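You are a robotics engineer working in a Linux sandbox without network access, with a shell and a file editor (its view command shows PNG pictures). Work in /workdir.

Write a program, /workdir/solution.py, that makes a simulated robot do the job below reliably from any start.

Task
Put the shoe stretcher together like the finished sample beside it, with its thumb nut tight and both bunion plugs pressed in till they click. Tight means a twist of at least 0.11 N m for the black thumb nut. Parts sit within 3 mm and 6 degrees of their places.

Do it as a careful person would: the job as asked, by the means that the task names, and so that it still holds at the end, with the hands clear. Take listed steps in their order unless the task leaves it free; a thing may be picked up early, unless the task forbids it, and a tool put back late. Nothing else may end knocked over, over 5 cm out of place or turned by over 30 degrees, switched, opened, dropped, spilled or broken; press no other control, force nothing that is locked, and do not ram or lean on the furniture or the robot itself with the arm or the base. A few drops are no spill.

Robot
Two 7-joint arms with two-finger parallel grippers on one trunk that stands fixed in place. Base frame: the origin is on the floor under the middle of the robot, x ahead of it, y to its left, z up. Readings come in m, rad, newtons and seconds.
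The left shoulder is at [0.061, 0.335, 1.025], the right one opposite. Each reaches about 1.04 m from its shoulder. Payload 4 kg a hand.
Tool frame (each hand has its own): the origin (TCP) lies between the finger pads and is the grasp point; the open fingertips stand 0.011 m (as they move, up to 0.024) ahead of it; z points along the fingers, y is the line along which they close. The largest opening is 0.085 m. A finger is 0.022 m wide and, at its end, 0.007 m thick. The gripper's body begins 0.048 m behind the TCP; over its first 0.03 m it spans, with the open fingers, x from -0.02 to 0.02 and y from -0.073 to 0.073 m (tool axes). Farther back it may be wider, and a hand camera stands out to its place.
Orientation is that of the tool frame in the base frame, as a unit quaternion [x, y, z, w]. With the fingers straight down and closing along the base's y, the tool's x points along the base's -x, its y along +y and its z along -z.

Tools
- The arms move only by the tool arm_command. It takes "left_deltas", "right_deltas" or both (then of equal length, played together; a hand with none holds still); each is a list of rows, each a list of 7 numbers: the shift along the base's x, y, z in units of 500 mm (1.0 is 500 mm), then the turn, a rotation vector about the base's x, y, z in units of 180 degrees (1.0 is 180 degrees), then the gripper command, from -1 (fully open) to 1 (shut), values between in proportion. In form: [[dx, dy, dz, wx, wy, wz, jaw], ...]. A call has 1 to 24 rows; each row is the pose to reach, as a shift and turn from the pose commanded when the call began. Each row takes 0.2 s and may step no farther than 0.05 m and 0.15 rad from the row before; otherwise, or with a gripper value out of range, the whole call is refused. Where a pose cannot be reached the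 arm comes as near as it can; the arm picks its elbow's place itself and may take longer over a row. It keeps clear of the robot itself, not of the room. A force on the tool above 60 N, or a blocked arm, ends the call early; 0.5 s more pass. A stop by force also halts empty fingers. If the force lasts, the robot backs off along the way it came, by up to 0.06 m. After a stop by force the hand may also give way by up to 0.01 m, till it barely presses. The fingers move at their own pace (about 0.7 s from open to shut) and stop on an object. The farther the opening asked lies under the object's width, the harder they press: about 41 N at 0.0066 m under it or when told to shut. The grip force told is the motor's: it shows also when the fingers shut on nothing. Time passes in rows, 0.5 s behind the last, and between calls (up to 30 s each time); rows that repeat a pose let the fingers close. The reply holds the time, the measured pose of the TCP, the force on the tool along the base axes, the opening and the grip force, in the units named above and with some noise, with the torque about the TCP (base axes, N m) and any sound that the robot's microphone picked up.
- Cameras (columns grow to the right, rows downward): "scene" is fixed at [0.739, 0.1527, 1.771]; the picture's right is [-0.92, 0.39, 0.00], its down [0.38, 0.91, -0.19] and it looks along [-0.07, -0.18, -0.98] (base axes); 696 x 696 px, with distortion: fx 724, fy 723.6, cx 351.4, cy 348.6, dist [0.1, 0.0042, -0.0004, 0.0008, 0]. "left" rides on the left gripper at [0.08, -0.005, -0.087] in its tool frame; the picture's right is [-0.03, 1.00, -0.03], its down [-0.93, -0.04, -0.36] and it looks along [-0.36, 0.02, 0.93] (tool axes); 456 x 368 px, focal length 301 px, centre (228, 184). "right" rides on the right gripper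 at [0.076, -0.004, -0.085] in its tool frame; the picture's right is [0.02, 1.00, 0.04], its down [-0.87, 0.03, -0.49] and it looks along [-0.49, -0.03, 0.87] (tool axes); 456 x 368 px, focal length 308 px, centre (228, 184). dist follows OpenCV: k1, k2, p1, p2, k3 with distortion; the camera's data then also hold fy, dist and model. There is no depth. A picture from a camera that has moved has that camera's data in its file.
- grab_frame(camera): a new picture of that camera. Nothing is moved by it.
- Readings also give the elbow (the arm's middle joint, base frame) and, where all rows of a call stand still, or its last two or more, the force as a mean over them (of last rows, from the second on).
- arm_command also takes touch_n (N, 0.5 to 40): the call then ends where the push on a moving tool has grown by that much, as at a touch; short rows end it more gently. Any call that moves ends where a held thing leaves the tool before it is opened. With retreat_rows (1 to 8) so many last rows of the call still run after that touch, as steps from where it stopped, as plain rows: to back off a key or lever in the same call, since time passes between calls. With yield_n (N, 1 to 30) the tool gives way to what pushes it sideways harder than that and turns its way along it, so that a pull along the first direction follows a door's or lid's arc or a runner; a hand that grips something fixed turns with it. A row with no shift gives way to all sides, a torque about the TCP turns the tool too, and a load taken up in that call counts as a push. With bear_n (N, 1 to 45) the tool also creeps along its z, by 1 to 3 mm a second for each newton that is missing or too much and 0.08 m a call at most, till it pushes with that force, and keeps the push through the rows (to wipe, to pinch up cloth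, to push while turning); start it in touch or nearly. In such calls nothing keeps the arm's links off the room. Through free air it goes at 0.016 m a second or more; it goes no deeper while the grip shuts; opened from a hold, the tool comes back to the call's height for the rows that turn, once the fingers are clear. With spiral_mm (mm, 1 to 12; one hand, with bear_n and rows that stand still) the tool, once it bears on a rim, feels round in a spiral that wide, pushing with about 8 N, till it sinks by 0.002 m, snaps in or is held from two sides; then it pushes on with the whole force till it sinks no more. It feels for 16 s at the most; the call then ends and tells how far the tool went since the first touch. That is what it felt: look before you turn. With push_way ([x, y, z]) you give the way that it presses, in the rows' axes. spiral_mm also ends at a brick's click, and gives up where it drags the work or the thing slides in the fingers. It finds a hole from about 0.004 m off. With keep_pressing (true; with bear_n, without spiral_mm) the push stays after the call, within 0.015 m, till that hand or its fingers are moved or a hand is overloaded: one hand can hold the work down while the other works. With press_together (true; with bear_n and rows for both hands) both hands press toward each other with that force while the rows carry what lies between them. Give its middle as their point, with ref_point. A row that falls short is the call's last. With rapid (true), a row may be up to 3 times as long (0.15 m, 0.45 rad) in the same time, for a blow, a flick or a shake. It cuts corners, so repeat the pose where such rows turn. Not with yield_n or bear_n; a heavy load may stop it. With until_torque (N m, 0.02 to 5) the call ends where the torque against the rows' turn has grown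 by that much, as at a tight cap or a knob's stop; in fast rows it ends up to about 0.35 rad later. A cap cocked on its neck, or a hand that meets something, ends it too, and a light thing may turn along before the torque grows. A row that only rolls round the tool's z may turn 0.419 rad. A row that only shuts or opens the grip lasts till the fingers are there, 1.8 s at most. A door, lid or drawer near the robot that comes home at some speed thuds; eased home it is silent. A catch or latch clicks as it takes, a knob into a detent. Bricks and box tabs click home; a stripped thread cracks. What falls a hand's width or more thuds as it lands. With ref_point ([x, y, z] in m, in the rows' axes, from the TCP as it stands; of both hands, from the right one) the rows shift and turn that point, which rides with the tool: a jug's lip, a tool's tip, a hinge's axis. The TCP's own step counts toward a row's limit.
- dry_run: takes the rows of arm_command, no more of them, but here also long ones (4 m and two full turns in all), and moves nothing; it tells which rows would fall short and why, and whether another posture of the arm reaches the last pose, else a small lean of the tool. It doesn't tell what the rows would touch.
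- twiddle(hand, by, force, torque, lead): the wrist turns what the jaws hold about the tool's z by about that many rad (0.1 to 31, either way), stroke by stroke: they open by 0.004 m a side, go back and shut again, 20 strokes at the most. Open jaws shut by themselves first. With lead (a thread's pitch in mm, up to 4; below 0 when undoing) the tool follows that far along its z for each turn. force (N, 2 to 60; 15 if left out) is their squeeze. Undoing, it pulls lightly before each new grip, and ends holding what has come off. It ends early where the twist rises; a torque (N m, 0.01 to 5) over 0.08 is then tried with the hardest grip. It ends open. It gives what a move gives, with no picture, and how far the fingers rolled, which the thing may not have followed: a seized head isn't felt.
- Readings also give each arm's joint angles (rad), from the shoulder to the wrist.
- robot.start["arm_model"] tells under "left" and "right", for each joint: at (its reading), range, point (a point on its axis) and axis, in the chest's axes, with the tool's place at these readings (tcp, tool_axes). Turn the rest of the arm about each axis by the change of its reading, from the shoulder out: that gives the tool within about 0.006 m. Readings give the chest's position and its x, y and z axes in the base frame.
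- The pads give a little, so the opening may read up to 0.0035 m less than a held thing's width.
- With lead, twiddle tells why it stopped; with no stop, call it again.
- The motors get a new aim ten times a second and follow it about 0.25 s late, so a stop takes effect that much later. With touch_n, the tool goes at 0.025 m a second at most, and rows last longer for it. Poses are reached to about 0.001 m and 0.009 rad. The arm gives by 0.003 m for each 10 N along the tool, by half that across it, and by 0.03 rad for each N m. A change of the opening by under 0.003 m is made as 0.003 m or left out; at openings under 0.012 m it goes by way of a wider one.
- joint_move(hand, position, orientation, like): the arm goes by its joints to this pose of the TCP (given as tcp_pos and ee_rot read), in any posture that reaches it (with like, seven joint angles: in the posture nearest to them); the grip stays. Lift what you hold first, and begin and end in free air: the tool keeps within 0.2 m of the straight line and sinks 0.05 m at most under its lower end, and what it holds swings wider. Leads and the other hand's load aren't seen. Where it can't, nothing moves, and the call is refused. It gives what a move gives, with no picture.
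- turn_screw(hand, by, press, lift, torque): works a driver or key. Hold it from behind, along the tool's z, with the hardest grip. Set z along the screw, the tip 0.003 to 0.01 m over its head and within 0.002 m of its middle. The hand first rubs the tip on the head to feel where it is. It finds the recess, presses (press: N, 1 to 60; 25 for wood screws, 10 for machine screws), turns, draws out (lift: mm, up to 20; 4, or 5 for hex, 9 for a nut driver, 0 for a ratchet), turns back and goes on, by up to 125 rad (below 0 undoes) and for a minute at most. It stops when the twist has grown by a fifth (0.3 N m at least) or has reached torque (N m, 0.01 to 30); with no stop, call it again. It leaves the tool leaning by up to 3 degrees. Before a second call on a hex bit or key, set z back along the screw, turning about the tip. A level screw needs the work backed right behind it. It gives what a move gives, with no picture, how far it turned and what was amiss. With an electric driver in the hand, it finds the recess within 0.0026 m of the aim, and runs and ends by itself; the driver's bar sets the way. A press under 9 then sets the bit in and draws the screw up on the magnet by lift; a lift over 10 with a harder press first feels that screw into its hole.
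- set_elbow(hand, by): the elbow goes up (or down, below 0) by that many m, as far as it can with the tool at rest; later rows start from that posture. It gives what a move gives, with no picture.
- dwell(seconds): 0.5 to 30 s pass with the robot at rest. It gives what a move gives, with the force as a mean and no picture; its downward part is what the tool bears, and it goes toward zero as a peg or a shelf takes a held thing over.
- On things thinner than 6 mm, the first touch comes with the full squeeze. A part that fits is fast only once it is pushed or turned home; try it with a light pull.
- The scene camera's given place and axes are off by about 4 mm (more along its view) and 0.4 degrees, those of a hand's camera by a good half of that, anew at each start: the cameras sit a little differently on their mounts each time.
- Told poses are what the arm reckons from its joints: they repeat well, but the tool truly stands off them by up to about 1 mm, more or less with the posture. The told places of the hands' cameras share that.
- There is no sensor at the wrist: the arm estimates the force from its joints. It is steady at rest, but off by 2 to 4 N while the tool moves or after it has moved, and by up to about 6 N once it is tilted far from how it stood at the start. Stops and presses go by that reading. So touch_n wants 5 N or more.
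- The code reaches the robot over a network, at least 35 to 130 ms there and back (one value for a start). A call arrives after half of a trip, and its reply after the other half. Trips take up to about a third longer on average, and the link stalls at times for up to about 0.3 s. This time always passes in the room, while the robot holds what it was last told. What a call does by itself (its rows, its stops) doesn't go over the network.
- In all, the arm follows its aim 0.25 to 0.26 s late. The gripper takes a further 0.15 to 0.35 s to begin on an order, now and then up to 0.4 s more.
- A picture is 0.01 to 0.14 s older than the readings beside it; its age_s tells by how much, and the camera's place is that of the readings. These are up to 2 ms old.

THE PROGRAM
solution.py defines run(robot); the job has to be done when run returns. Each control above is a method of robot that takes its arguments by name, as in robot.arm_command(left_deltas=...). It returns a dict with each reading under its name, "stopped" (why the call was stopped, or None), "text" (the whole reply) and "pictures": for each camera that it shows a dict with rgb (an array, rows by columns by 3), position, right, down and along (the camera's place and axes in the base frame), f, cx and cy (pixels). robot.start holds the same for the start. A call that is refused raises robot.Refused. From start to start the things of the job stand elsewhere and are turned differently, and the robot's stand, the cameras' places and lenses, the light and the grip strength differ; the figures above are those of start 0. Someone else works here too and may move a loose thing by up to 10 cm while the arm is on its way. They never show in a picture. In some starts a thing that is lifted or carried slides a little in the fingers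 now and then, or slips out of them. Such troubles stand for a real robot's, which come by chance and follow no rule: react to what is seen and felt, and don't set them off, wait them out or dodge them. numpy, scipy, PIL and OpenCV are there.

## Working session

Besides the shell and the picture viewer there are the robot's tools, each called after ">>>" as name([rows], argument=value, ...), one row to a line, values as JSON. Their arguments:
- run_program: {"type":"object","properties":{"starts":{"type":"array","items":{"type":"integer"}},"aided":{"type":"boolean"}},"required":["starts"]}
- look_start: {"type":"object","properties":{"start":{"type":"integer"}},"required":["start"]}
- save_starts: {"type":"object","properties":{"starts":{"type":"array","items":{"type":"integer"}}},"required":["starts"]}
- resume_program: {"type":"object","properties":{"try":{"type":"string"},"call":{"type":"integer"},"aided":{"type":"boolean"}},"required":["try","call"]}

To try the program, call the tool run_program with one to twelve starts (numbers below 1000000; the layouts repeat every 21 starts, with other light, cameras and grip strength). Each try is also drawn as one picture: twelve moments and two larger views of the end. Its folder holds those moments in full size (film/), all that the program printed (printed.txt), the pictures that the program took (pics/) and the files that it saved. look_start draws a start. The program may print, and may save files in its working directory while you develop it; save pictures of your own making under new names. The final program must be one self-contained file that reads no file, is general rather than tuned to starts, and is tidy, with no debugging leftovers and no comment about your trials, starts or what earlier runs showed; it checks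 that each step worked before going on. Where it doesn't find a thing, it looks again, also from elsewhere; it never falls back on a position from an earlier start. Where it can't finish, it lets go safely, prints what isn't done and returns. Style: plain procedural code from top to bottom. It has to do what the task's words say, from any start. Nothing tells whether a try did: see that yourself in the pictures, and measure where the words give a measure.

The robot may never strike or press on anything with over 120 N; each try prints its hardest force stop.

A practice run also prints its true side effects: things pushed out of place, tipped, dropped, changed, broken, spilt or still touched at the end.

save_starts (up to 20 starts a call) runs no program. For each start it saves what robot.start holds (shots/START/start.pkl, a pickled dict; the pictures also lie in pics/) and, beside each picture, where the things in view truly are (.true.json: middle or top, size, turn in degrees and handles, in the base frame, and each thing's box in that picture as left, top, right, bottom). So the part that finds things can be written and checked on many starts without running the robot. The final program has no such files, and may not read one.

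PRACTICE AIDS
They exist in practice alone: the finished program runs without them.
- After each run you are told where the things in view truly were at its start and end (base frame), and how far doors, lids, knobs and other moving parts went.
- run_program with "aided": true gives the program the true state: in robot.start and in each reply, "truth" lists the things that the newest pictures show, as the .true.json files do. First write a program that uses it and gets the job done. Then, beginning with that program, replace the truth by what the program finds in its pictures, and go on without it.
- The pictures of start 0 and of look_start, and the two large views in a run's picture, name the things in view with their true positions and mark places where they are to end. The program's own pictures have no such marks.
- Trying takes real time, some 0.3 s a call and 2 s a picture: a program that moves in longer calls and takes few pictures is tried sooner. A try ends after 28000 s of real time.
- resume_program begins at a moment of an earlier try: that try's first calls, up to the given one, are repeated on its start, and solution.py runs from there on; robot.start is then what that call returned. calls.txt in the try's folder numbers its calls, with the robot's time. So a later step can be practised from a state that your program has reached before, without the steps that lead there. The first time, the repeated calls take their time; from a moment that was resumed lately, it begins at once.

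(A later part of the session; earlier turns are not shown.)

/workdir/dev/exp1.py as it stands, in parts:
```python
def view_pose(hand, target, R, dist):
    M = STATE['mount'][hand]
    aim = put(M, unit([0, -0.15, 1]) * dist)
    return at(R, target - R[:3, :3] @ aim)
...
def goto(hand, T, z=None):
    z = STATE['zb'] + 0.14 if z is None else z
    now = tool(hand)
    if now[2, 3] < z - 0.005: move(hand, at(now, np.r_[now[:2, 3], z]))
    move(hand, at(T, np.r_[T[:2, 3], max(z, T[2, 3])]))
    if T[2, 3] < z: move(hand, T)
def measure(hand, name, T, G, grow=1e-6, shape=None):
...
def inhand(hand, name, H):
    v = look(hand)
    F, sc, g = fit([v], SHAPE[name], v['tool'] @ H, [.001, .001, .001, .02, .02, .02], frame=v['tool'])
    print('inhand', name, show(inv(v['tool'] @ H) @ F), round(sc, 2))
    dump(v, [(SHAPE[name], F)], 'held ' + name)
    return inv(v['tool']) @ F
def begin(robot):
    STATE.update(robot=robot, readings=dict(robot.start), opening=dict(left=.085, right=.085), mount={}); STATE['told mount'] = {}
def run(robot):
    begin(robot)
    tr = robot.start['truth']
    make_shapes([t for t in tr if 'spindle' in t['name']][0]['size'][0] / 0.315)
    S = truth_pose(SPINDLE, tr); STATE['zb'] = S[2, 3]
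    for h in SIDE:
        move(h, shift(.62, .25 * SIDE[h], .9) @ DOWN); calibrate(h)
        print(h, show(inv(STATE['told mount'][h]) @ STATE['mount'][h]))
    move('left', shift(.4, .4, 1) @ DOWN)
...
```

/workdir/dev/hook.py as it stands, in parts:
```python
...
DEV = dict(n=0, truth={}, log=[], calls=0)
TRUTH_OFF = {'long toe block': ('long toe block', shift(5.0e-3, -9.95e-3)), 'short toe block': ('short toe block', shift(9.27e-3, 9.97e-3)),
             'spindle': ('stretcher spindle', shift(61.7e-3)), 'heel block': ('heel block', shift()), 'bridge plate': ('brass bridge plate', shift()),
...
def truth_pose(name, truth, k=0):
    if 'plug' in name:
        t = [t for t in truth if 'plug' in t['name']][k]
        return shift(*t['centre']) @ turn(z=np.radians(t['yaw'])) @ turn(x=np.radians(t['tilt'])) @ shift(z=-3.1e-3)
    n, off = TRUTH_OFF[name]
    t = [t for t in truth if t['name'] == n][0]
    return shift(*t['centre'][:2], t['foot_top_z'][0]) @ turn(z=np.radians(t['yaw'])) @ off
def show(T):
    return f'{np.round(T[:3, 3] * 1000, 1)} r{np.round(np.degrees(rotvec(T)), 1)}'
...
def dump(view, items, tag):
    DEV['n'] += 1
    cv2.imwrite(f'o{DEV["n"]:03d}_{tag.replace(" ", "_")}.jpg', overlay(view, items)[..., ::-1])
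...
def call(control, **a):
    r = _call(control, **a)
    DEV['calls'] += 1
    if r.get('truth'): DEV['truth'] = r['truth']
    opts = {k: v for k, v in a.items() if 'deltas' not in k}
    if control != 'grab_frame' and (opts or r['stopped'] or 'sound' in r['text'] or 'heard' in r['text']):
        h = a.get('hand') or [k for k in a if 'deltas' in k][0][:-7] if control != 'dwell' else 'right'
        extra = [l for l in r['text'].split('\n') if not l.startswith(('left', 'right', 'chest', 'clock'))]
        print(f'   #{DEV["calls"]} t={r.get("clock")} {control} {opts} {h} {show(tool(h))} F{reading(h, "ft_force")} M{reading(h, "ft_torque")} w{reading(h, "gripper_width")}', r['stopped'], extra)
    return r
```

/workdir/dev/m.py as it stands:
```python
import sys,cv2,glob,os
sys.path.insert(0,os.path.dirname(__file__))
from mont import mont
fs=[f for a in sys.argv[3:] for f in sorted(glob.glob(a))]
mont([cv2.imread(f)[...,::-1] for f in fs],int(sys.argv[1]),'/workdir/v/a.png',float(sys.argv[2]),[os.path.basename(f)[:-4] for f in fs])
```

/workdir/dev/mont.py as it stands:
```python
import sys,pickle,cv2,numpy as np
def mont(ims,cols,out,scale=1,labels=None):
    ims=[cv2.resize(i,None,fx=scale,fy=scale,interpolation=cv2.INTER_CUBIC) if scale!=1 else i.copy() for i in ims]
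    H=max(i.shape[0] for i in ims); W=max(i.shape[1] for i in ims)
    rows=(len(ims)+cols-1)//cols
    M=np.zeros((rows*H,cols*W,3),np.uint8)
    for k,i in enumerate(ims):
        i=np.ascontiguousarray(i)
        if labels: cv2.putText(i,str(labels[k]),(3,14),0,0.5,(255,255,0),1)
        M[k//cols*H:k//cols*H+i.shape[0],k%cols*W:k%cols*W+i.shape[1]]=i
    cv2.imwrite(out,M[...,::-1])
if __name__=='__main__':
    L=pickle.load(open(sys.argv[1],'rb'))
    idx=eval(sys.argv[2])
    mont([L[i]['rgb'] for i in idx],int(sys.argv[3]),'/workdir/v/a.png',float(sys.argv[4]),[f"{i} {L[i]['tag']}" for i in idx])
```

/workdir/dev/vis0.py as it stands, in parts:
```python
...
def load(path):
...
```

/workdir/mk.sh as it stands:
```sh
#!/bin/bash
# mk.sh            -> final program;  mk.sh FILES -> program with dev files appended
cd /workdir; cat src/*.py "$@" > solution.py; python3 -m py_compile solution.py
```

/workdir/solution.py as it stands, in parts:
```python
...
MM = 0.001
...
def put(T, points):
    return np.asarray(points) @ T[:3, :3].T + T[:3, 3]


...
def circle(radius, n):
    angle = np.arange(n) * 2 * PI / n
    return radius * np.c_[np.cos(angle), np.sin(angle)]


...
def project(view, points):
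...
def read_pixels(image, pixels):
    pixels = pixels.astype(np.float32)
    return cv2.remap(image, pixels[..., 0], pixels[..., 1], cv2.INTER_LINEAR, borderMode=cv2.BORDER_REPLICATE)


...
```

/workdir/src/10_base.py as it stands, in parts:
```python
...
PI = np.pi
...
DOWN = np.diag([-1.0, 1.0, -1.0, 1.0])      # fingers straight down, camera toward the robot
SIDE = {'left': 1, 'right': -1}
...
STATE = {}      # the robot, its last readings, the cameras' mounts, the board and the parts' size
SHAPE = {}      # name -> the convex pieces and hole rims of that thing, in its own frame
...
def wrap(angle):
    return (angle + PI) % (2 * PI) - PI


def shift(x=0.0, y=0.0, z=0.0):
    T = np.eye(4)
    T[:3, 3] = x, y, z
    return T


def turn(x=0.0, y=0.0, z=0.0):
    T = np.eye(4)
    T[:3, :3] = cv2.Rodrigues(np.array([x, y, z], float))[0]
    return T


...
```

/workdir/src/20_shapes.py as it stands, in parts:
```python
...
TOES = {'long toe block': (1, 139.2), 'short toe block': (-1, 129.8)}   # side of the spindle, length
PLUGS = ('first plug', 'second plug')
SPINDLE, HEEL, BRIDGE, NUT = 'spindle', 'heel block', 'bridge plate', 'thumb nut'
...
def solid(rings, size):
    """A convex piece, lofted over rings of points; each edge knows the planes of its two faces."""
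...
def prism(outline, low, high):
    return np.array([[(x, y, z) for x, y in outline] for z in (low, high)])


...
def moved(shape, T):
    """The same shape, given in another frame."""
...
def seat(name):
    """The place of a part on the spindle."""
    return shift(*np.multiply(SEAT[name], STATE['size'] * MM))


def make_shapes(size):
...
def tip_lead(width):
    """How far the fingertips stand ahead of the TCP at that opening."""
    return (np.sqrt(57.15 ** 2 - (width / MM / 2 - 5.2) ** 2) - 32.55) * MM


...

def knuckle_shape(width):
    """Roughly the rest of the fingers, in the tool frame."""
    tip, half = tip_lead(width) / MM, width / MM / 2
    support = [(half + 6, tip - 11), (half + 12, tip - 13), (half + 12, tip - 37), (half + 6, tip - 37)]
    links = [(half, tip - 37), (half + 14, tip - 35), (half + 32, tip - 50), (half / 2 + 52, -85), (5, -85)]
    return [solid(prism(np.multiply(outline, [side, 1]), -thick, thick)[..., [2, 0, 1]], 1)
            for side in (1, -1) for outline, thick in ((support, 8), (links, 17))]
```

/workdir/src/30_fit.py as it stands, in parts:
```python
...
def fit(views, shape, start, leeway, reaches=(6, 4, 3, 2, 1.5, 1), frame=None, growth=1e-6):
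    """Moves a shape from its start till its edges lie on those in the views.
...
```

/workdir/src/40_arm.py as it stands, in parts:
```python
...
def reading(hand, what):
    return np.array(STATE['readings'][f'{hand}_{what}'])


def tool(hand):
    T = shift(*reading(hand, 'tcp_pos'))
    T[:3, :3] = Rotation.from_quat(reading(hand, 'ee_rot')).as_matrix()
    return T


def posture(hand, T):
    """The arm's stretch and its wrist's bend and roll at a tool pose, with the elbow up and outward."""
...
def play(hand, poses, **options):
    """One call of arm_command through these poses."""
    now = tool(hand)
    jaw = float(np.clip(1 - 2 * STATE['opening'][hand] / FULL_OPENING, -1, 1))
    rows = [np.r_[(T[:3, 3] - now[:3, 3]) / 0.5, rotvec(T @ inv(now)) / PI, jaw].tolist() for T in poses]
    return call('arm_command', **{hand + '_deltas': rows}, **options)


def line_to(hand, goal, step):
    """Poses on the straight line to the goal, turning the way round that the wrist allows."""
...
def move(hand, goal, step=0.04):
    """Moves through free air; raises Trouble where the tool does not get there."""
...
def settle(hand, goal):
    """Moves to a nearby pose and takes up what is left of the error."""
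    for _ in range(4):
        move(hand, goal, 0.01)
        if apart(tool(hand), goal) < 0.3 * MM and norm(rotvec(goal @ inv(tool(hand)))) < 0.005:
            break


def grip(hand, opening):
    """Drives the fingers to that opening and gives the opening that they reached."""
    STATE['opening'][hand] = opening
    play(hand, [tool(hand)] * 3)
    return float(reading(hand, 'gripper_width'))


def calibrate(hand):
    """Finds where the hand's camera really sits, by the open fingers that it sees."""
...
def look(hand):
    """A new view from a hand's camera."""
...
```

View /workdir/v/a.png

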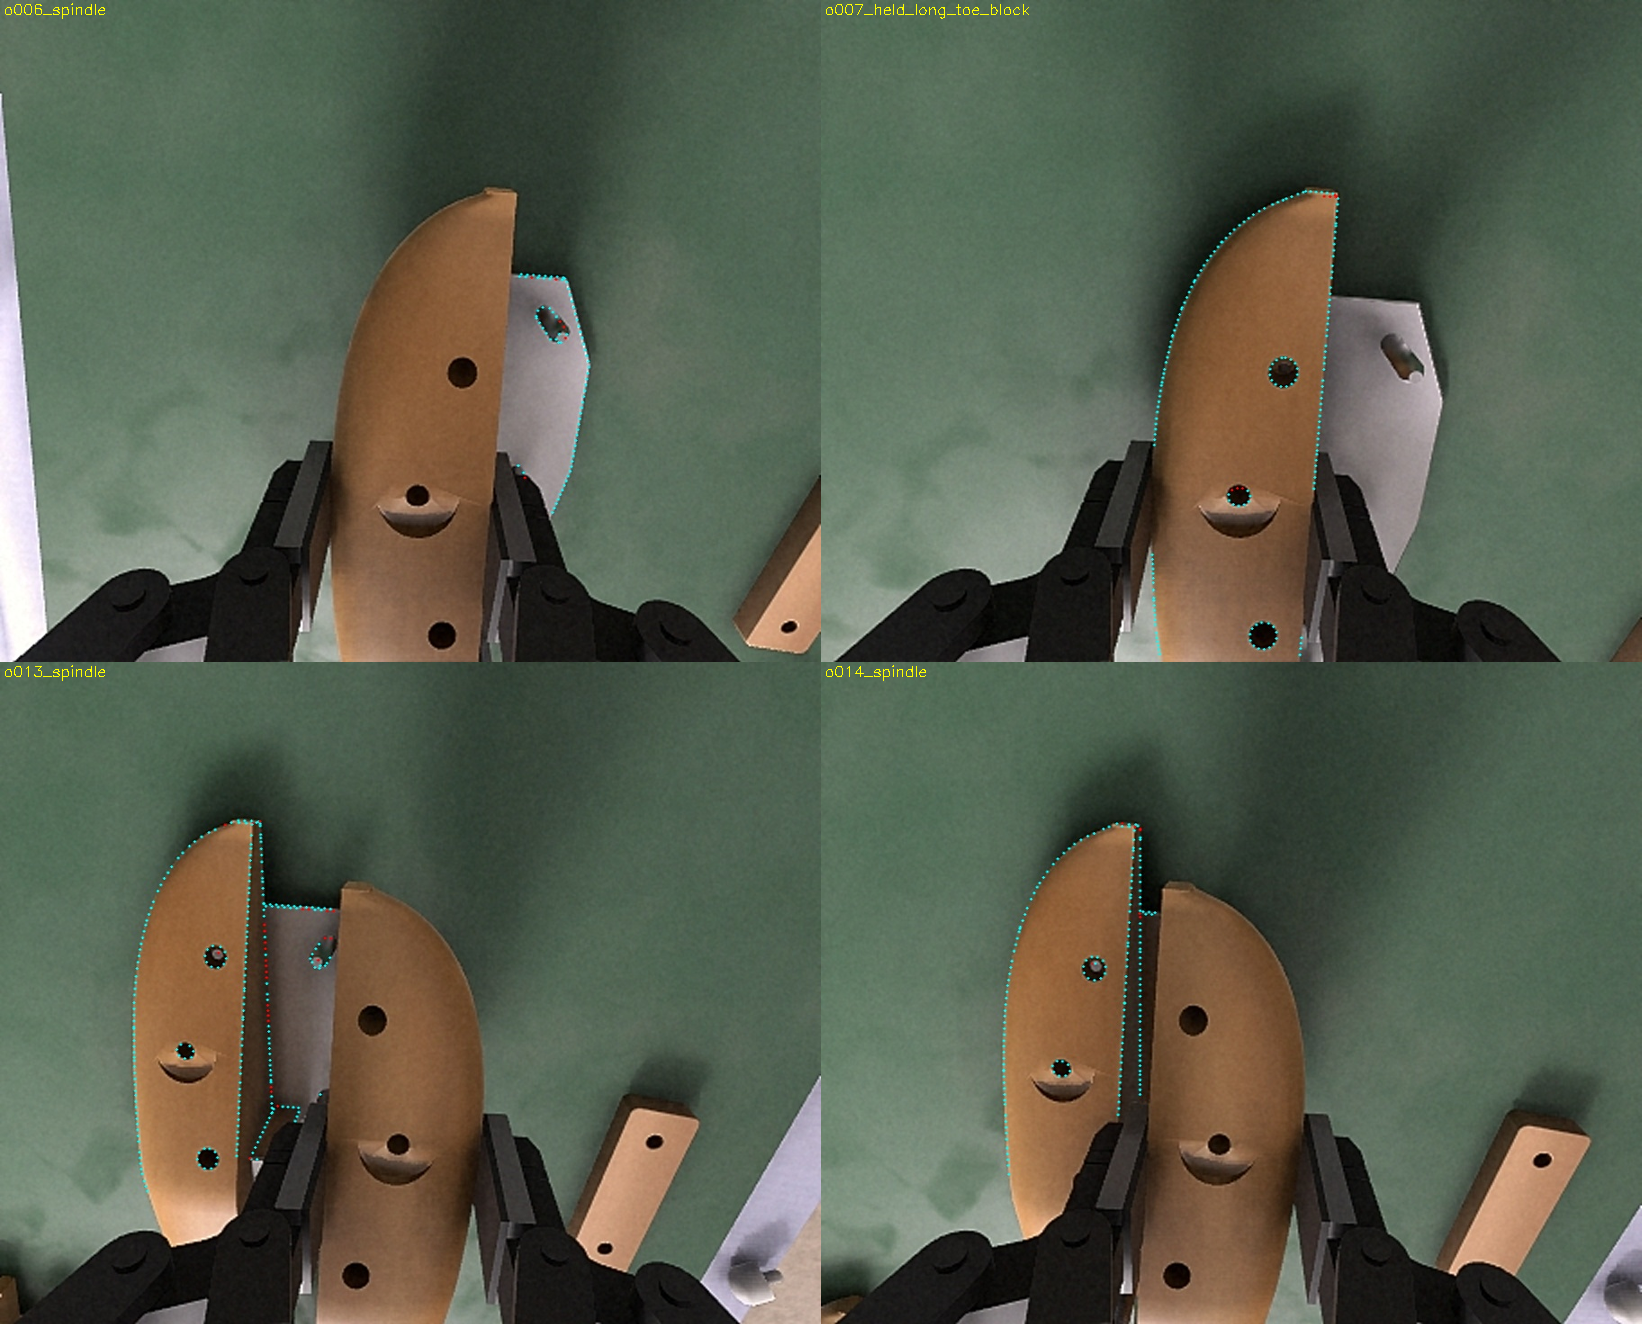

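```bash
cd /workdir && python3 - <<'EOF'
import re
s=open('dev/exp1.py').read()
open('dev/expbase.py','w').write(s[:s.index('def run(robot)')])
h=open('dev/hook.py').read()
h=h.replace("TRUTH_OFF =","import builtins\ndef print(*a, **k):\n    with open('dev.txt', 'a') as f: builtins.print(*a, file=f)\nTRUTH_OFF =",1)
h=h.replace(", r['stopped'], extra)",", [e[:260] for e in extra])")
open('dev/hook.py','w').write(h)
EOF
cat > dev/exp2.py <<'EOF'
def run(robot):
    begin(robot); make_shapes(1.)
    for h in SIDE:
        move(h, shift(.62, .25 * SIDE[h], .9) @ DOWN); calibrate(h)
    log = []
    c = np.array([.62, -.12, .95])
    R = turn(z=-PI/2) @ turn(y=-1.15) @ DOWN
    for dist, aim in ((.28, .04), (.40, .12)):
        move('left', view_pose('left', c + [0, 0, aim], R, dist))
        for yaw, ws in ((-PI/2, (.085, .036, .015)), (-PI, (.015,)), (0, (.085,))):
            move('right', shift(*c) @ turn(z=yaw) @ DOWN)
            for w in ws:
                grip('right', w); v = look('left'); v['other'] = tool('right'); v['w'] = reading('right', 'gripper_width'); v['mount'] = STATE['mount']['right']; log.append(v)
    pickle.dump(log, open('log.pkl', 'wb'))
EOF
./mk.sh dev/hook.py dev/expbase.py dev/exp2.py
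```

```text
(no output)
```

>>> run_program(starts=[19], aided=true)

```text
start 19: the program ran to its end; ended at 64 s after 36 calls; force stops 0; side effects: none; picture: runs/008_start19/film.png
truly, at the start (base frame, m): stretcher spindle middle [0.666, -0.103, 0.769], turned -89.0 degrees; long toe block middle [0.674, -0.364, 0.757], turned 160.0 degrees; short toe block middle [0.551, -0.366, 0.757], turned 101.0 degrees; brass bridge plate middle [0.558, 0.038, 0.742], turned -174.0 degrees; heel block middle [0.607, 0.156, 0.762], turned -177.0 degrees; black thumb nut middle [0.526, -0.077, 0.744], turned 1.0 degrees; white bunion plug middle [0.468, -0.112, 0.734], turned 122.0 degrees; white bunion plug middle [0.458, -0.211, 0.734], turned 71.0 degrees; stretcher work board middle [0.661, -0.092, 0.737], turned -96.0 degrees
truly, at the end (base frame, m): stretcher spindle middle [0.666, -0.103, 0.769], turned -89.0 degrees; long toe block middle [0.674, -0.364, 0.757], turned 160.0 degrees; short toe block middle [0.551, -0.366, 0.757], turned 101.0 degrees; brass bridge plate middle [0.558, 0.038, 0.742], turned -174.0 degrees; heel block middle [0.607, 0.156, 0.762], turned -177.0 degrees; black thumb nut middle [0.526, -0.077, 0.744], turned 1.0 degrees; white bunion plug middle [0.468, -0.112, 0.734], turned 122.0 degrees; stretcher work board middle [0.661, -0.092, 0.737], turned -96.0 degrees; finished sample stretcher middle [0.798, 0.083, 0.77], turned -96.0 degrees; white left trainer tongue middle [0.947, -0.188, 0.864], turned to 114.5 degrees (shut 0.0, open 150.0)
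truly, parts that move: white left trainer tongue turns from 0 (shut) to 150 (open) degrees: 114.5 at the start, 114.5 to 114.5 on the way, 114.5 at the end
```

```bash
cd /workdir && cat > dev/g.py <<'EOF'
import sys; sys.path[:0]=['/workdir','/workdir/dev']
from solution import *
from mont import mont
L=pickle.load(open('runs/008_start19/log.pkl','rb'))
def rect(v,ax,ur,zr,s,g,off=0):
    u,z=np.meshgrid(np.arange(ur[0],ur[1],1/s),np.arange(zr[0],zr[1],1/s))
    P=np.zeros(u.shape+(3,)); P[...,ax]=u; P[...,2]=z; P[...,1-ax]=off*np.sign(put(inv(v['other']),v['T'][:3,3])[1-ax])
    im=read_pixels(v['rgb'],project(v,put(v['other'],P*MM)))
    im=(255*(im/255.)**.6).astype(np.uint8)
    for a in range(-300,300,g):
        x=int((a-ur[0])*s); y=int((a-zr[0])*s)
        cv2.putText(im,str(a),(x,10),0,.35,(255,0,0)); cv2.putText(im,str(a),(0,y),0,.35,(255,0,0))
        for b in range(-300,300,g): cv2.circle(im,(x,int((b-zr[0])*s)),1,(255,255,0),-1)
    return im
mont([rect(L[i],1,(-80,80),(-90,35),3.3,10,8) for i in (0,1,2)]+[rect(L[8],0,(-100,164),(-200,35),2,20),rect(L[5],1,(-132,132),(-200,35),2,20),rect(L[3],0,(-40,120),(-110,35),3.3,10)],3,'v/a.png')
EOF
python3 dev/g.py
```

```text
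(no output)
```

View /workdir/v/a.png

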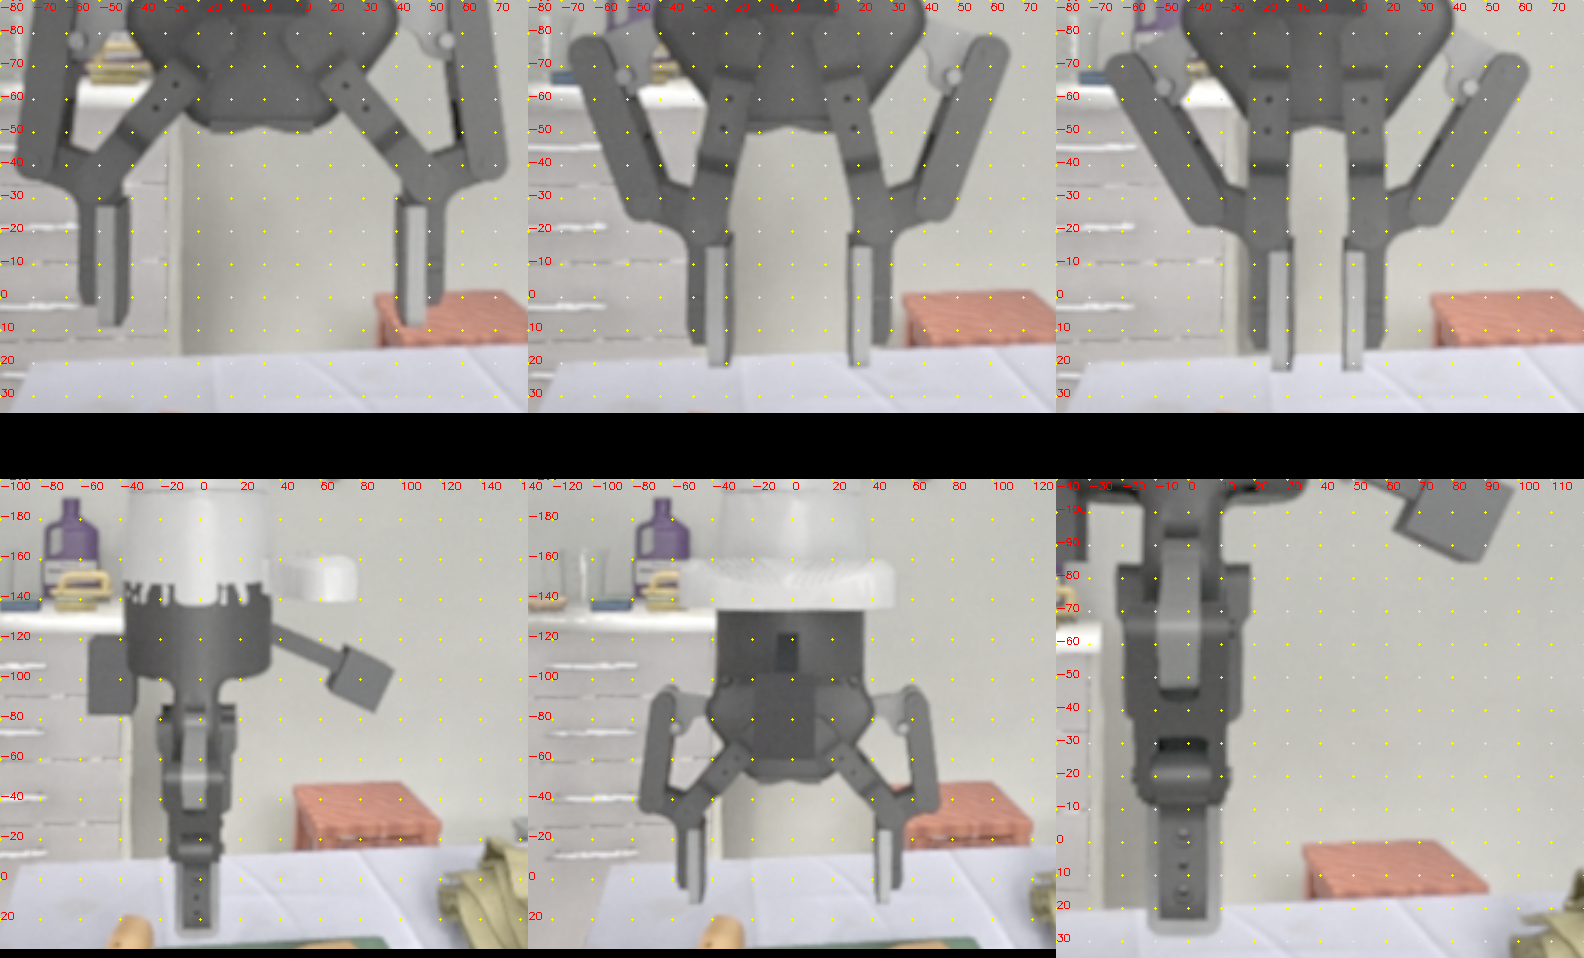

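```bash
cd /workdir && python3 - <<'EOF'
s=open('src/20_shapes.py').read()
s=s[:s.index('def knuckle_shape')]+'''def knuckle_shape(width):
    """Roughly the rest of the fingers, in the tool frame."""
    tip, half = tip_lead(width) / MM, width / MM / 2
    support = [(half + 6, tip - 6), (half + 13.5, tip - 6), (half + 13.5, tip - 37), (half + 6, tip - 37)]
    links = [(half, tip - 37), (half + 14, tip - 37), (half + 31, tip - 44), (half / 3 + 61, -72), (half / 3 + 55, -90), (5, -90)]
    return [solid(prism(np.multiply(outline, [side, 1]), -thick, thick)[..., [2, 0, 1]], 1)
            for side in (1, -1) for outline, thick in ((support, 7.5), (links, 17))]


'''
open('src/20_shapes.py','w').write(s)
EOF
cat >> dev/expbase.py <<'EOF'
def resume(robot):
    begin(robot); call('dwell', seconds=.5)
    for h in SIDE:
        grip(h, .085)
        move(h, shift(z=.05) @ tool(h))
        move(h, shift(.62, .25 * SIDE[h], .9) @ DOWN); calibrate(h)
        move(h, shift(.4, .4 * SIDE[h], 1) @ DOWN)
    call('grab_frame', camera='scene'); tr = DEV['truth']
    make_shapes([t for t in tr if 'spindle' in t['name']][0]['size'][0] / 0.315)
    S = truth_pose(SPINDLE, tr); STATE['zb'] = S[2, 3]
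    return tr, S
def aim(h, name, H, S, built, ds, seatT=None):
    vs = []; seatT = seat(name) if seatT is None else seatT
    for d in ds:
        (move if vs else goto)(h, S @ d @ seatT @ inv(H)); v = look(h); v['cover'] += moved(SHAPE[name], v['tool'] @ H); vs.append(v)
    S0 = truth_pose(SPINDLE, DEV['truth'])
    S, sc, g = fit(vs, built, S0, [.003, .003, .001, 0, 0, .03]); print('spindle', show(inv(S0) @ S), sc)
    dump(v, [(built, S)], 'spindle')
    return S
EOF
cat > dev/exp3.py <<'EOF'
def run(robot):
    tr, S = resume(robot)
    built = list(SHAPE[SPINDLE]) + [p for n in TOES for p in moved(SHAPE[n], seat(n))]
    for name, h, w, x, tipz, hover in ((HEEL, 'left', .0505, .008, .025, .035), (BRIDGE, 'left', .024, 0, .0015, .026), (NUT, 'right', .0243, 0, .002, .018)):
        T = truth_pose(name, tr)
        Gs = [shift(x, 0, tipz + tip_lead(w)) @ turn(z=a + (PI / 2 if name == BRIDGE else 0)) @ DOWN for a in (PI, 0)]
        syms = [turn(z=a) for a in ((0,) if name == HEEL else (0, PI) if name == BRIDGE else np.arange(0, 6, .5))]
        c = [(abs(posture(h, T @ g)[2]) + abs(posture(h, S @ seat(name) @ s @ g)[2]), g, s) for g in Gs for s in syms]
        _, G, sym = min(c, key=lambda c: c[0])
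        if name == BRIDGE:
            h = 'right'
        T = measure(h, name, T, T @ G)
        grip(h, w + .02); move(h, T @ G @ shift(z=-.03), .02); settle(h, T @ G)
        H = inv(tool(h)) @ T
        print('w', grip(h, w - .01), reading(h, 'finger_force'), reading(h, 'ft_force'))
        move(h, shift(z=.04) @ tool(h), .015)
        H = inhand(h, name, H)
        S = aim(h, name, H, S, built, (shift(0, -.04, hover + .01), shift(0, 0, hover)), seat(name) @ sym)
        H = inhand(h, name, H)
        goal = S @ seat(name) @ sym @ inv(H)
        settle(h, shift(z=hover) @ goal); print('err', show(inv(shift(z=hover) @ goal) @ tool(h)), reading(h, 'ft_force'))
        play(h, line_to(h, shift(z=-.003) @ goal, .002), touch_n=6)
        print('left to go', show(inv(goal) @ tool(h)))
        H = inhand(h, name, H)
        if name == NUT:
            for k in range(4):
                r = call('twiddle', hand=h, by=6.28, lead=1.0)
                print(r['text']); print('left to go', show(inv(goal) @ tool(h)))
                v = look(h); dump(v, [(built, S)], 'tw'); print([t for t in DEV['truth'] if 'nut' in t['name']])
        print('w', grip(h, w + .012), reading(h, 'ft_force'))
        move(h, shift(z=.06) @ tool(h), .01)
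        v = look(h)
        built += moved(SHAPE[name], seat(name))
        S, sc, g = fit([v], built, S, [.003, .003, .001, 0, 0, .03]); print('built', sc)
        dump(v, [(built, S)], 'built')
        print([t for t in DEV['truth'] if name in t['name'] or 'spindle' in t['name']])
        grip(h, .085)
        if h == 'left': move(h, shift(.4, .4, 1) @ DOWN)
EOF
./mk.sh dev/hook.py dev/expbase.py dev/exp3.py
```

```text
(no output)
```

>>> resume_program(try="007_start19", call=77, aided=true)

```text
start 19: the program ran to its end; ended at 351 s after 123 calls; force stops 0; side effects: none; picture: runs/009_start19/film.png
truly, at the start (base frame, m): stretcher spindle middle [0.666, -0.103, 0.769], turned -89.0 degrees; long toe block middle [0.674, -0.364, 0.757], turned 160.0 degrees; short toe block middle [0.551, -0.366, 0.757], turned 101.0 degrees; brass bridge plate middle [0.558, 0.038, 0.742], turned -174.0 degrees; heel block middle [0.607, 0.156, 0.762], turned -177.0 degrees; black thumb nut middle [0.526, -0.077, 0.744], turned 1.0 degrees; white bunion plug middle [0.468, -0.112, 0.734], turned 122.0 degrees; white bunion plug middle [0.458, -0.211, 0.734], turned 71.0 degrees; stretcher work board middle [0.661, -0.092, 0.737], turned -96.0 degrees
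truly, at the end (base frame, m): stretcher spindle middle [0.666, -0.101, 0.769], turned -92.0 degrees; long toe block middle [0.686, -0.212, 0.761], turned -92.0 degrees; short toe block middle [0.639, -0.206, 0.761], turned -92.0 degrees; brass bridge plate middle [0.665, -0.161, 0.785], turned -92.0 degrees; heel block middle [0.668, -0.041, 0.762], turned -91.0 degrees; black thumb nut middle [0.664, -0.162, 0.798], turned 26.0 degrees; white bunion plug middle [0.468, -0.112, 0.734], turned 122.0 degrees; stretcher work board middle [0.661, -0.092, 0.737], turned -96.0 degrees; finished sample stretcher middle [0.798, 0.083, 0.77], turned -96.0 degrees; white left trainer tongue middle [0.947, -0.188, 0.864], turned to 114.5 degrees (shut 0.0, open 150.0); white left trainer middle [1.037, -0.194, 0.809], turned 179.0 degrees
truly, parts that move: white left trainer tongue turns from 0 (shut) to 150 (open) degrees: 114.5 at the start, 114.5 to 114.5 on the way, 114.5 at the end
```

```bash
cd /workdir && grep -v "^left_\|^right_\|^chest\|^left joints\|^clock" runs/009_start19/dev.txt | cut -c1-330; ls runs/009_start19 | tr '\n' ' '; python3 dev/m.py 3 0.6 runs/009_start19/o00{3,6,9}* runs/009_start19/o01{2,5,7,8}* runs/009_start19/o02{1,2}*
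```

```text
   #1 t=90.8 dwell {'seconds': 0.5} right [ 644.9 -208.4  849.7] r[-127.7  125.7   -0.4] F[-1.6 -0.3 -0.1] M[ 0.04 -0.27 -0.23] w0.0423 []
measure heel block [ 0.6 -0.  -0.5] r[0.  0.  0.2] 0.93 0.999999999761099
w 0.0504 33.4 [-1.5  2.9  2. ]
inhand heel block [-0.6 -0.   0.3] r[ 0.1  0.2 -0. ] 0.83
spindle [-1.  -0.2 -0.6] r[-0.   0.  -0.2] 0.5856019258933581
inhand heel block [-0.   0.  -0.1] r[-0.1 -0.1 -0. ] 0.92
err [0.3 0.3 0.5] r[-0.2 -0.3  0.5] [-0.5  2.1  0.5]
   #41 t=145.2 arm_command {'touch_n': 6} left [666.  -51.1 783.7] r[ 128.4 -125.9   -0.2] F[-1.7  0.7  1.9] M[-0.05 -0.25  0.02] w0.0504 ["stopped in row 19 (left hand): the force on the tool changed by as much as was asked; the commanded pose now lies on the row's line, as far along as the tool got"]
left to go [-0.2 -0.6 -0.6] r[-0.1 -0.1  0. ]
inhand heel block [-0.1  0.   0.1] r[ 0.   0.2 -0. ] 0.78
w 0.0624 [-1.4  0.2  1.3]
built 0.6408827639869507
[{'name': 'stretcher spindle', 'centre': [0.667, -0.103, 0.769], 'size': [0.309, 0.066, 0.063], 'yaw': -89.0, 'tilt': 0, 'foot_top_z': [0.738, 0.801]}, {'name': 'heel block', 'centre': [0.666, -0.043, 0.762], 'size': [0.047, 0.051, 0.049], 'yaw': -89.0, 'tilt': 0, 'foot_top_z': [0.738, 0.787]}]
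measure bridge plate [-0.  -1.  -0.8] r[ 0.  0. -0.] 0.84 0.9999999999507386
w 0.0244 37.0 [-0.9 -1.2  0.2]
inhand bridge plate [0.1 0.1 0.1] r[0.1 0.  0. ] 0.91
spindle [-1.7 -1.5 -0.3] r[-0.  -0.  -0.4] 0.8051617128956919
inhand bridge plate [ 0.3  0.1 -0.1] r[ 0.4 -0.  -0.2] 0.86
err [0.2 0.5 0. ] r[-0.2 -0.4  0.2] [-1.1 -1.4  0.4]
   #76 t=192.1 arm_command {'touch_n': 6} right [ 666.6 -163.   805.2] r[179.9   0.5   0.4] F[-0.9 -1.2  1. ] M[ 0.21 -0.26 -0.03] w0.0244 ["stopped in row 15 (right hand): the force on the tool changed by as much as was asked; the commanded pose now lies on the row's line, as far along as the tool got"]
left to go [ 0.6  0.1 -0.6] r[0.  0.2 0.3]
inhand bridge plate [-0.1 -0.  -0.1] r[-0.1  0.1 -0. ] 0.88
w 0.036 [-0.5 -1.2  0.8]
built 0.8459714083835996
[{'name': 'stretcher spindle', 'centre': [0.667, -0.103, 0.769], 'size': [0.309, 0.066, 0.063], 'yaw': -89.0, 'tilt': 0, 'foot_top_z': [0.738, 0.801]}, {'name': 'brass bridge plate', 'centre': [0.668, -0.163, 0.785], 'size': [0.024, 0.043, 0.008], 'yaw': -90.0, 'tilt': 0, 'foot_top_z': [0.781, 0.789]}]
measure thumb nut [-1.3  1.4 -0.6] r[-0.   0.   0.1] 0.81 0.9999999998789458
w 0.0244 32.5 [ 0.  -1.4 -0.4]
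inhand thumb nut [ 0.   0.5 -0.4] r[ 0.1  0.  -0. ] 0.74
spindle [-1.3 -1.5 -0.4] r[-0.  -0.  -0.3] 0.7437777300919838
inhand thumb nut [-0.2 -0.  -0.3] r[-0.  0. -0.] 0.75
err [-0.1  0.8 -0.7] r[0.2 0.3 0.3] [-0.8 -1.1  0.1]
   #110 t=226.8 arm_command {'touch_n': 6} right [ 667.  -163.3  820.9] r[175.7  39.1   0.9] F[-0.5 -2.4  0.6] M[ 0.3  -0.23 -0.11] w0.0244 ["stopped in row 10 (right hand): the force on the tool changed by as much as was asked; the commanded pose now lies on the row's line, as far along as the tool got"]
left to go [-0.4  0.1 -5.7] r[0.1 0.1 0.3]
inhand thumb nut [-0.1 -0.1 -0.2] r[-0.1  0.1 -0. ] 0.74
   #112 t=249.4 twiddle {'hand': 'right', 'by': 6.28, 'lead': 1.0} right [ 666.6 -163.3  820.8] r[-39.6 175.5  -0.2] F[ 0.  -2.5  0.6] M[ 0.36 -0.07 -0.13] w0.0372 ['fingers rolled: 6.283', 'strokes: 3']
fingers rolled: 6.283
strokes: 3
left to go [-0.8 -0.  -5.7] r[ -0.5  -0.1 179.9]
[{'name': 'black thumb nut', 'centre': [0.667, -0.164, 0.8], 'size': [0.024, 0.024, 0.013], 'yaw': 25.0, 'tilt': 0, 'foot_top_z': [0.794, 0.807]}]
   #114 t=281.2 twiddle {'hand': 'right', 'by': 6.28, 'lead': 1.0} right [ 665.6 -162.4  820.6] r[  40.2 -175.1   -0.4] F[-0.4 -2.3  0.1] M[ 0.17 -0.2  -0.01] w0.036 ['fingers rolled: 6.283', 'strokes: 3']
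fingers rolled: 6.283
strokes: 3
left to go [-1.3 -1.3 -5.5] r[ -1.1  -0.8 179.5]
[{'name': 'black thumb nut', 'centre': [0.666, -0.162, 0.8], 'size': [0.024, 0.024, 0.013], 'yaw': 26.0, 'tilt': 0, 'foot_top_z': [0.793, 0.806]}]
   #116 t=313.6 twiddle {'hand': 'right', 'by': 6.28, 'lead': 1.0} right [ 666.2 -162.4  819.6] r[  40.7 -175.3   -0.2] F[-0.3 -1.3 -0.9] M[ 0.23 -0.11 -0.15] w0.036 ['fingers rolled: 6.283', 'strokes: 3']
fingers rolled: 6.283
strokes: 3
left to go [-0.7 -1.  -4.5] r[ -0.6  -0.5 179.2]
[{'name': 'black thumb nut', 'centre': [0.666, -0.163, 0.799], 'size': [0.024, 0.024, 0.013], 'yaw': 26.0, 'tilt': 0, 'foot_top_z': [0.792, 0.805]}]
   #118 t=345.9 twiddle {'hand': 'right', 'by': 6.28, 'lead': 1.0} right [ 664.  -161.2  819.4] r[-40.7 175.2   0.2] F[-0.4 -2.4  0.6] M[ 0.43 -0.19 -0.13] w0.036 ['fingers rolled: 6.283', 'strokes: 3']
fingers rolled: 6.283
strokes: 3
left to go [-2.2 -3.1 -4.3] r[ -0.4  -0.5 179.2]
[{'name': 'black thumb nut', 'centre': [0.664, -0.162, 0.798], 'size': [0.024, 0.024, 0.013], 'yaw': 26.0, 'tilt': 0, 'foot_top_z': [0.791, 0.804]}]
w 0.036 [-0.5 -2.5  0.5]
built 0.8409423525627986
[{'name': 'stretcher spindle', 'centre': [0.666, -0.101, 0.769], 'size': [0.309, 0.066, 0.063], 'yaw': -92.0, 'tilt': 0, 'foot_top_z': [0.738, 0.801]}, {'name': 'black thumb nut', 'centre': [0.664, -0.162, 0.798], 'size': [0.024, 0.024, 0.013], 'yaw': 26.0, 'tilt': 0, 'foot_top_z': [0.791, 0.804]}]
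calls.txt dev.txt film film.png o001_heel_block.jpg o002_held_heel_block.jpg o003_spindle.jpg o004_held_heel_block.jpg o005_held_heel_block.jpg o006_built.jpg o007_bridge_plate.jpg o008_held_bridge_plate.jpg o009_spindle.jpg o010_held_bridge_plate.jpg o011_held_bridge_plate.jpg o012_built.jpg o013_thumb_nut.jpg o014_held_thumb_nut.jpg o015_spindle.jpg o016_held_thumb_nut.jpg o017_held_thumb_nut.jpg o018_tw.jpg o019_tw.jpg o020_tw.jpg o021_tw.jpg o022_built.jpg pics printed.txt solution.py 
```

View /workdir/v/a.png

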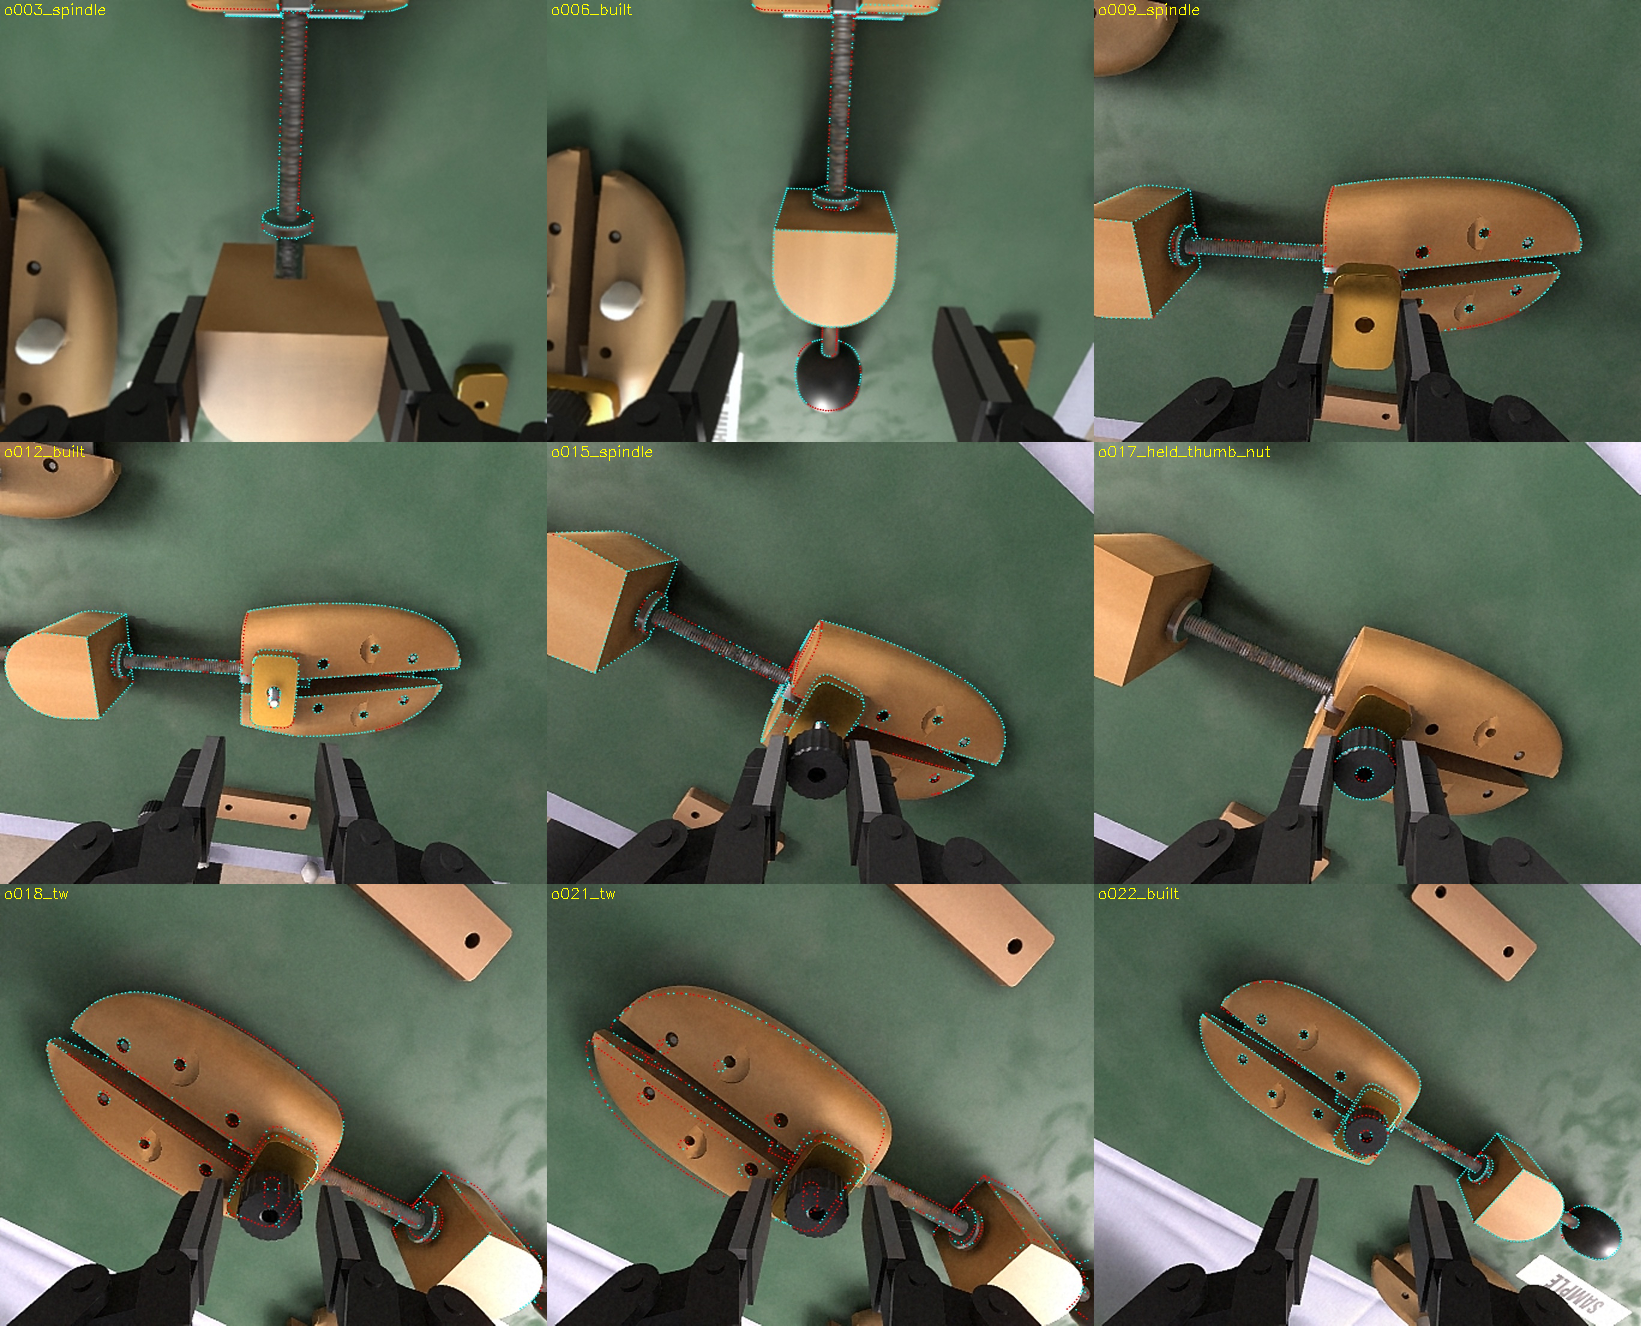

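```bash
cd /workdir && grep -n twiddle runs/009_start19/calls.txt; tail -3 runs/009_start19/calls.txt; cat > dev/exp4.py <<'EOF'
def run(robot):
    tr, S = resume(robot)
    built = list(SHAPE[SPINDLE]) + [p for n in list(TOES) + [HEEL, BRIDGE] for p in moved(SHAPE[n], seat(n))]
    h = 'right'
    G = min([S @ seat(NUT) @ shift(0, 0, .004 + tip_lead(.024)) @ turn(z=a) @ DOWN for a in np.arange(0, 6, .5)], key=lambda T: abs(posture(h, T)[2]))
    S2 = measure(h, SPINDLE, S, G, shape=built); G = S2 @ inv(S) @ G; S = S2
    grip(h, .036); move(h, shift(z=.02) @ G); settle(h, G)
    print(reading(h, 'joint angles'))
    for k in range(2):
        r = call('twiddle', hand=h, by=20, lead=1.0, torque=0.15)
        print(reading(h, 'joint angles'), show(inv(G) @ tool(h)))
        v = look(h); dump(v, [(built, S)], 'tw'); print([t for t in DEV['truth'] if 'nut' in t['name'] or 'spindle' in t['name'] or 'bridge' in t['name']])
    move(h, shift(z=.06) @ tool(h), .01); grip(h, .085)
    v = look(h); S = truth_pose(SPINDLE, DEV['truth'])
    built += moved(SHAPE[NUT], seat(NUT))
    for k, name in enumerate(PLUGS):
        T = shift(*[(.468, -.112, .734), (.458, -.211, .734)][k]) @ turn(z=np.radians([122, 71][k])) @ turn(x=PI / 2) @ shift(z=-.0031)
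        # plug frame: y up, z dome.  tool x toward the dome, z down, leaning toward the stem
        B = np.eye(4); B[:3, :3] = np.array([[0, 0, 1], [-1, 0, 0], [0, -1, 0.]]).T
        tilt = 0.26
        G = shift(0, -.0068 + .0049, .0045) @ B @ turn(y=-tilt) @ shift(.006, 0, .0049 - tip_lead(.015))
        G = shift(0, .012 * np.sin(tilt), 0) @ G
        vs = []
        for dy in (.04, -.04, 0):
            (move if vs else goto)(h, T @ G @ shift(-.03, dy, -.04)); vs.append(look(h))
        F, sc, g = fit(vs, SHAPE[name], T, [.003] * 3 + [0, 0, .1]); print('plug', show(inv(T) @ F), sc); T = F
        dump(vs[-1], [(SHAPE[name], T)], 'plug')
        grip(h, .03); move(h, T @ G @ shift(z=-.02), .02); settle(h, T @ G)
        H = inv(tool(h)) @ T
        print('w', grip(h, .005), reading(h, 'finger_force'), reading(h, 'ft_force'))
        move(h, shift(z=.04) @ tool(h), .015)
        H = inhand(h, name, H)
        c = [(abs(wrap(np.arctan2(*(turn(z=a) @ inv(H))[1::-1, 2]) - PI + 0.3)), a) for a in np.arange(0, 6.28, .1)]
        sym = turn(z=min(c)[1])
        print(posture(h, S @ seat(name) @ sym @ inv(H)))
        S = aim(h, name, H, S, built, (shift(.02, -.02, .04), shift(.015, 0, .025), shift(0, 0, .014)), seat(name) @ sym)
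        H = inhand(h, name, H)
        goal = S @ seat(name) @ sym @ inv(H)
        settle(h, shift(z=.011) @ goal); print('err', show(tool(h) @ H @ inv(shift(z=.011) @ S @ seat(name) @ sym) @ shift(*goal[:3, 3])), show(goal), reading(h, 'ft_force'))
        play(h, line_to(h, shift(z=-.003) @ goal, .001), touch_n=6)
        print('left to go', show(inv(S @ seat(name) @ sym) @ tool(h) @ H))
        inhand(h, name, H); print([t for t in DEV['truth'] if 'plug' in t['name']])
        if k == 1:
            play(h, line_to(h, shift(z=-.012) @ goal, .001), touch_n=30)
            print('left to go', show(inv(S @ seat(name) @ sym) @ tool(h) @ H))
            inhand(h, name, H); print([t for t in DEV['truth'] if 'plug' in t['name']])
        grip(h, .022)
        move(h, shift(z=.03) @ tool(h), .01)
        v = look(h); dump(v, [(built, S), (SHAPE[name], S @ seat(name))], 'placed'); print([t for t in DEV['truth'] if 'plug' in t['name']])
        grip(h, .085)
    grip(h, 0)
    for name in PLUGS:
        G = min([S @ seat(name) @ shift(0, 0, .0137 + tip_lead(0)) @ turn(z=a) @ DOWN for a in (0, PI)], key=lambda T: abs(posture(h, T)[2]))
        goto(h, shift(z=.015) @ G); settle(h, shift(z=.012) @ G)
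        for f in (6, 20, 40):
            play(h, line_to(h, shift(z=-.02) @ tool(h), .001), touch_n=f)
            print('left to go', show(inv(G) @ tool(h)))
            move(h, shift(z=.012) @ G, .01)
            v = look(h); print([t for t in DEV['truth'] if 'plug' in t['name']])
        dump(v, [(built, S), (SHAPE[name], S @ seat(name))], 'pressed')
    move(h, shift(z=.1) @ tool(h))
EOF
./mk.sh dev/hook.py dev/expbase.py dev/exp4.py
```

```text
189:189 249.4 s twiddle
191:191 281.2 s twiddle
193:193 313.6 s twiddle
195:195 345.9 s twiddle
198 349.2 s arm_command
199 349.2 s grab_frame
200 351.2 s arm_command
```

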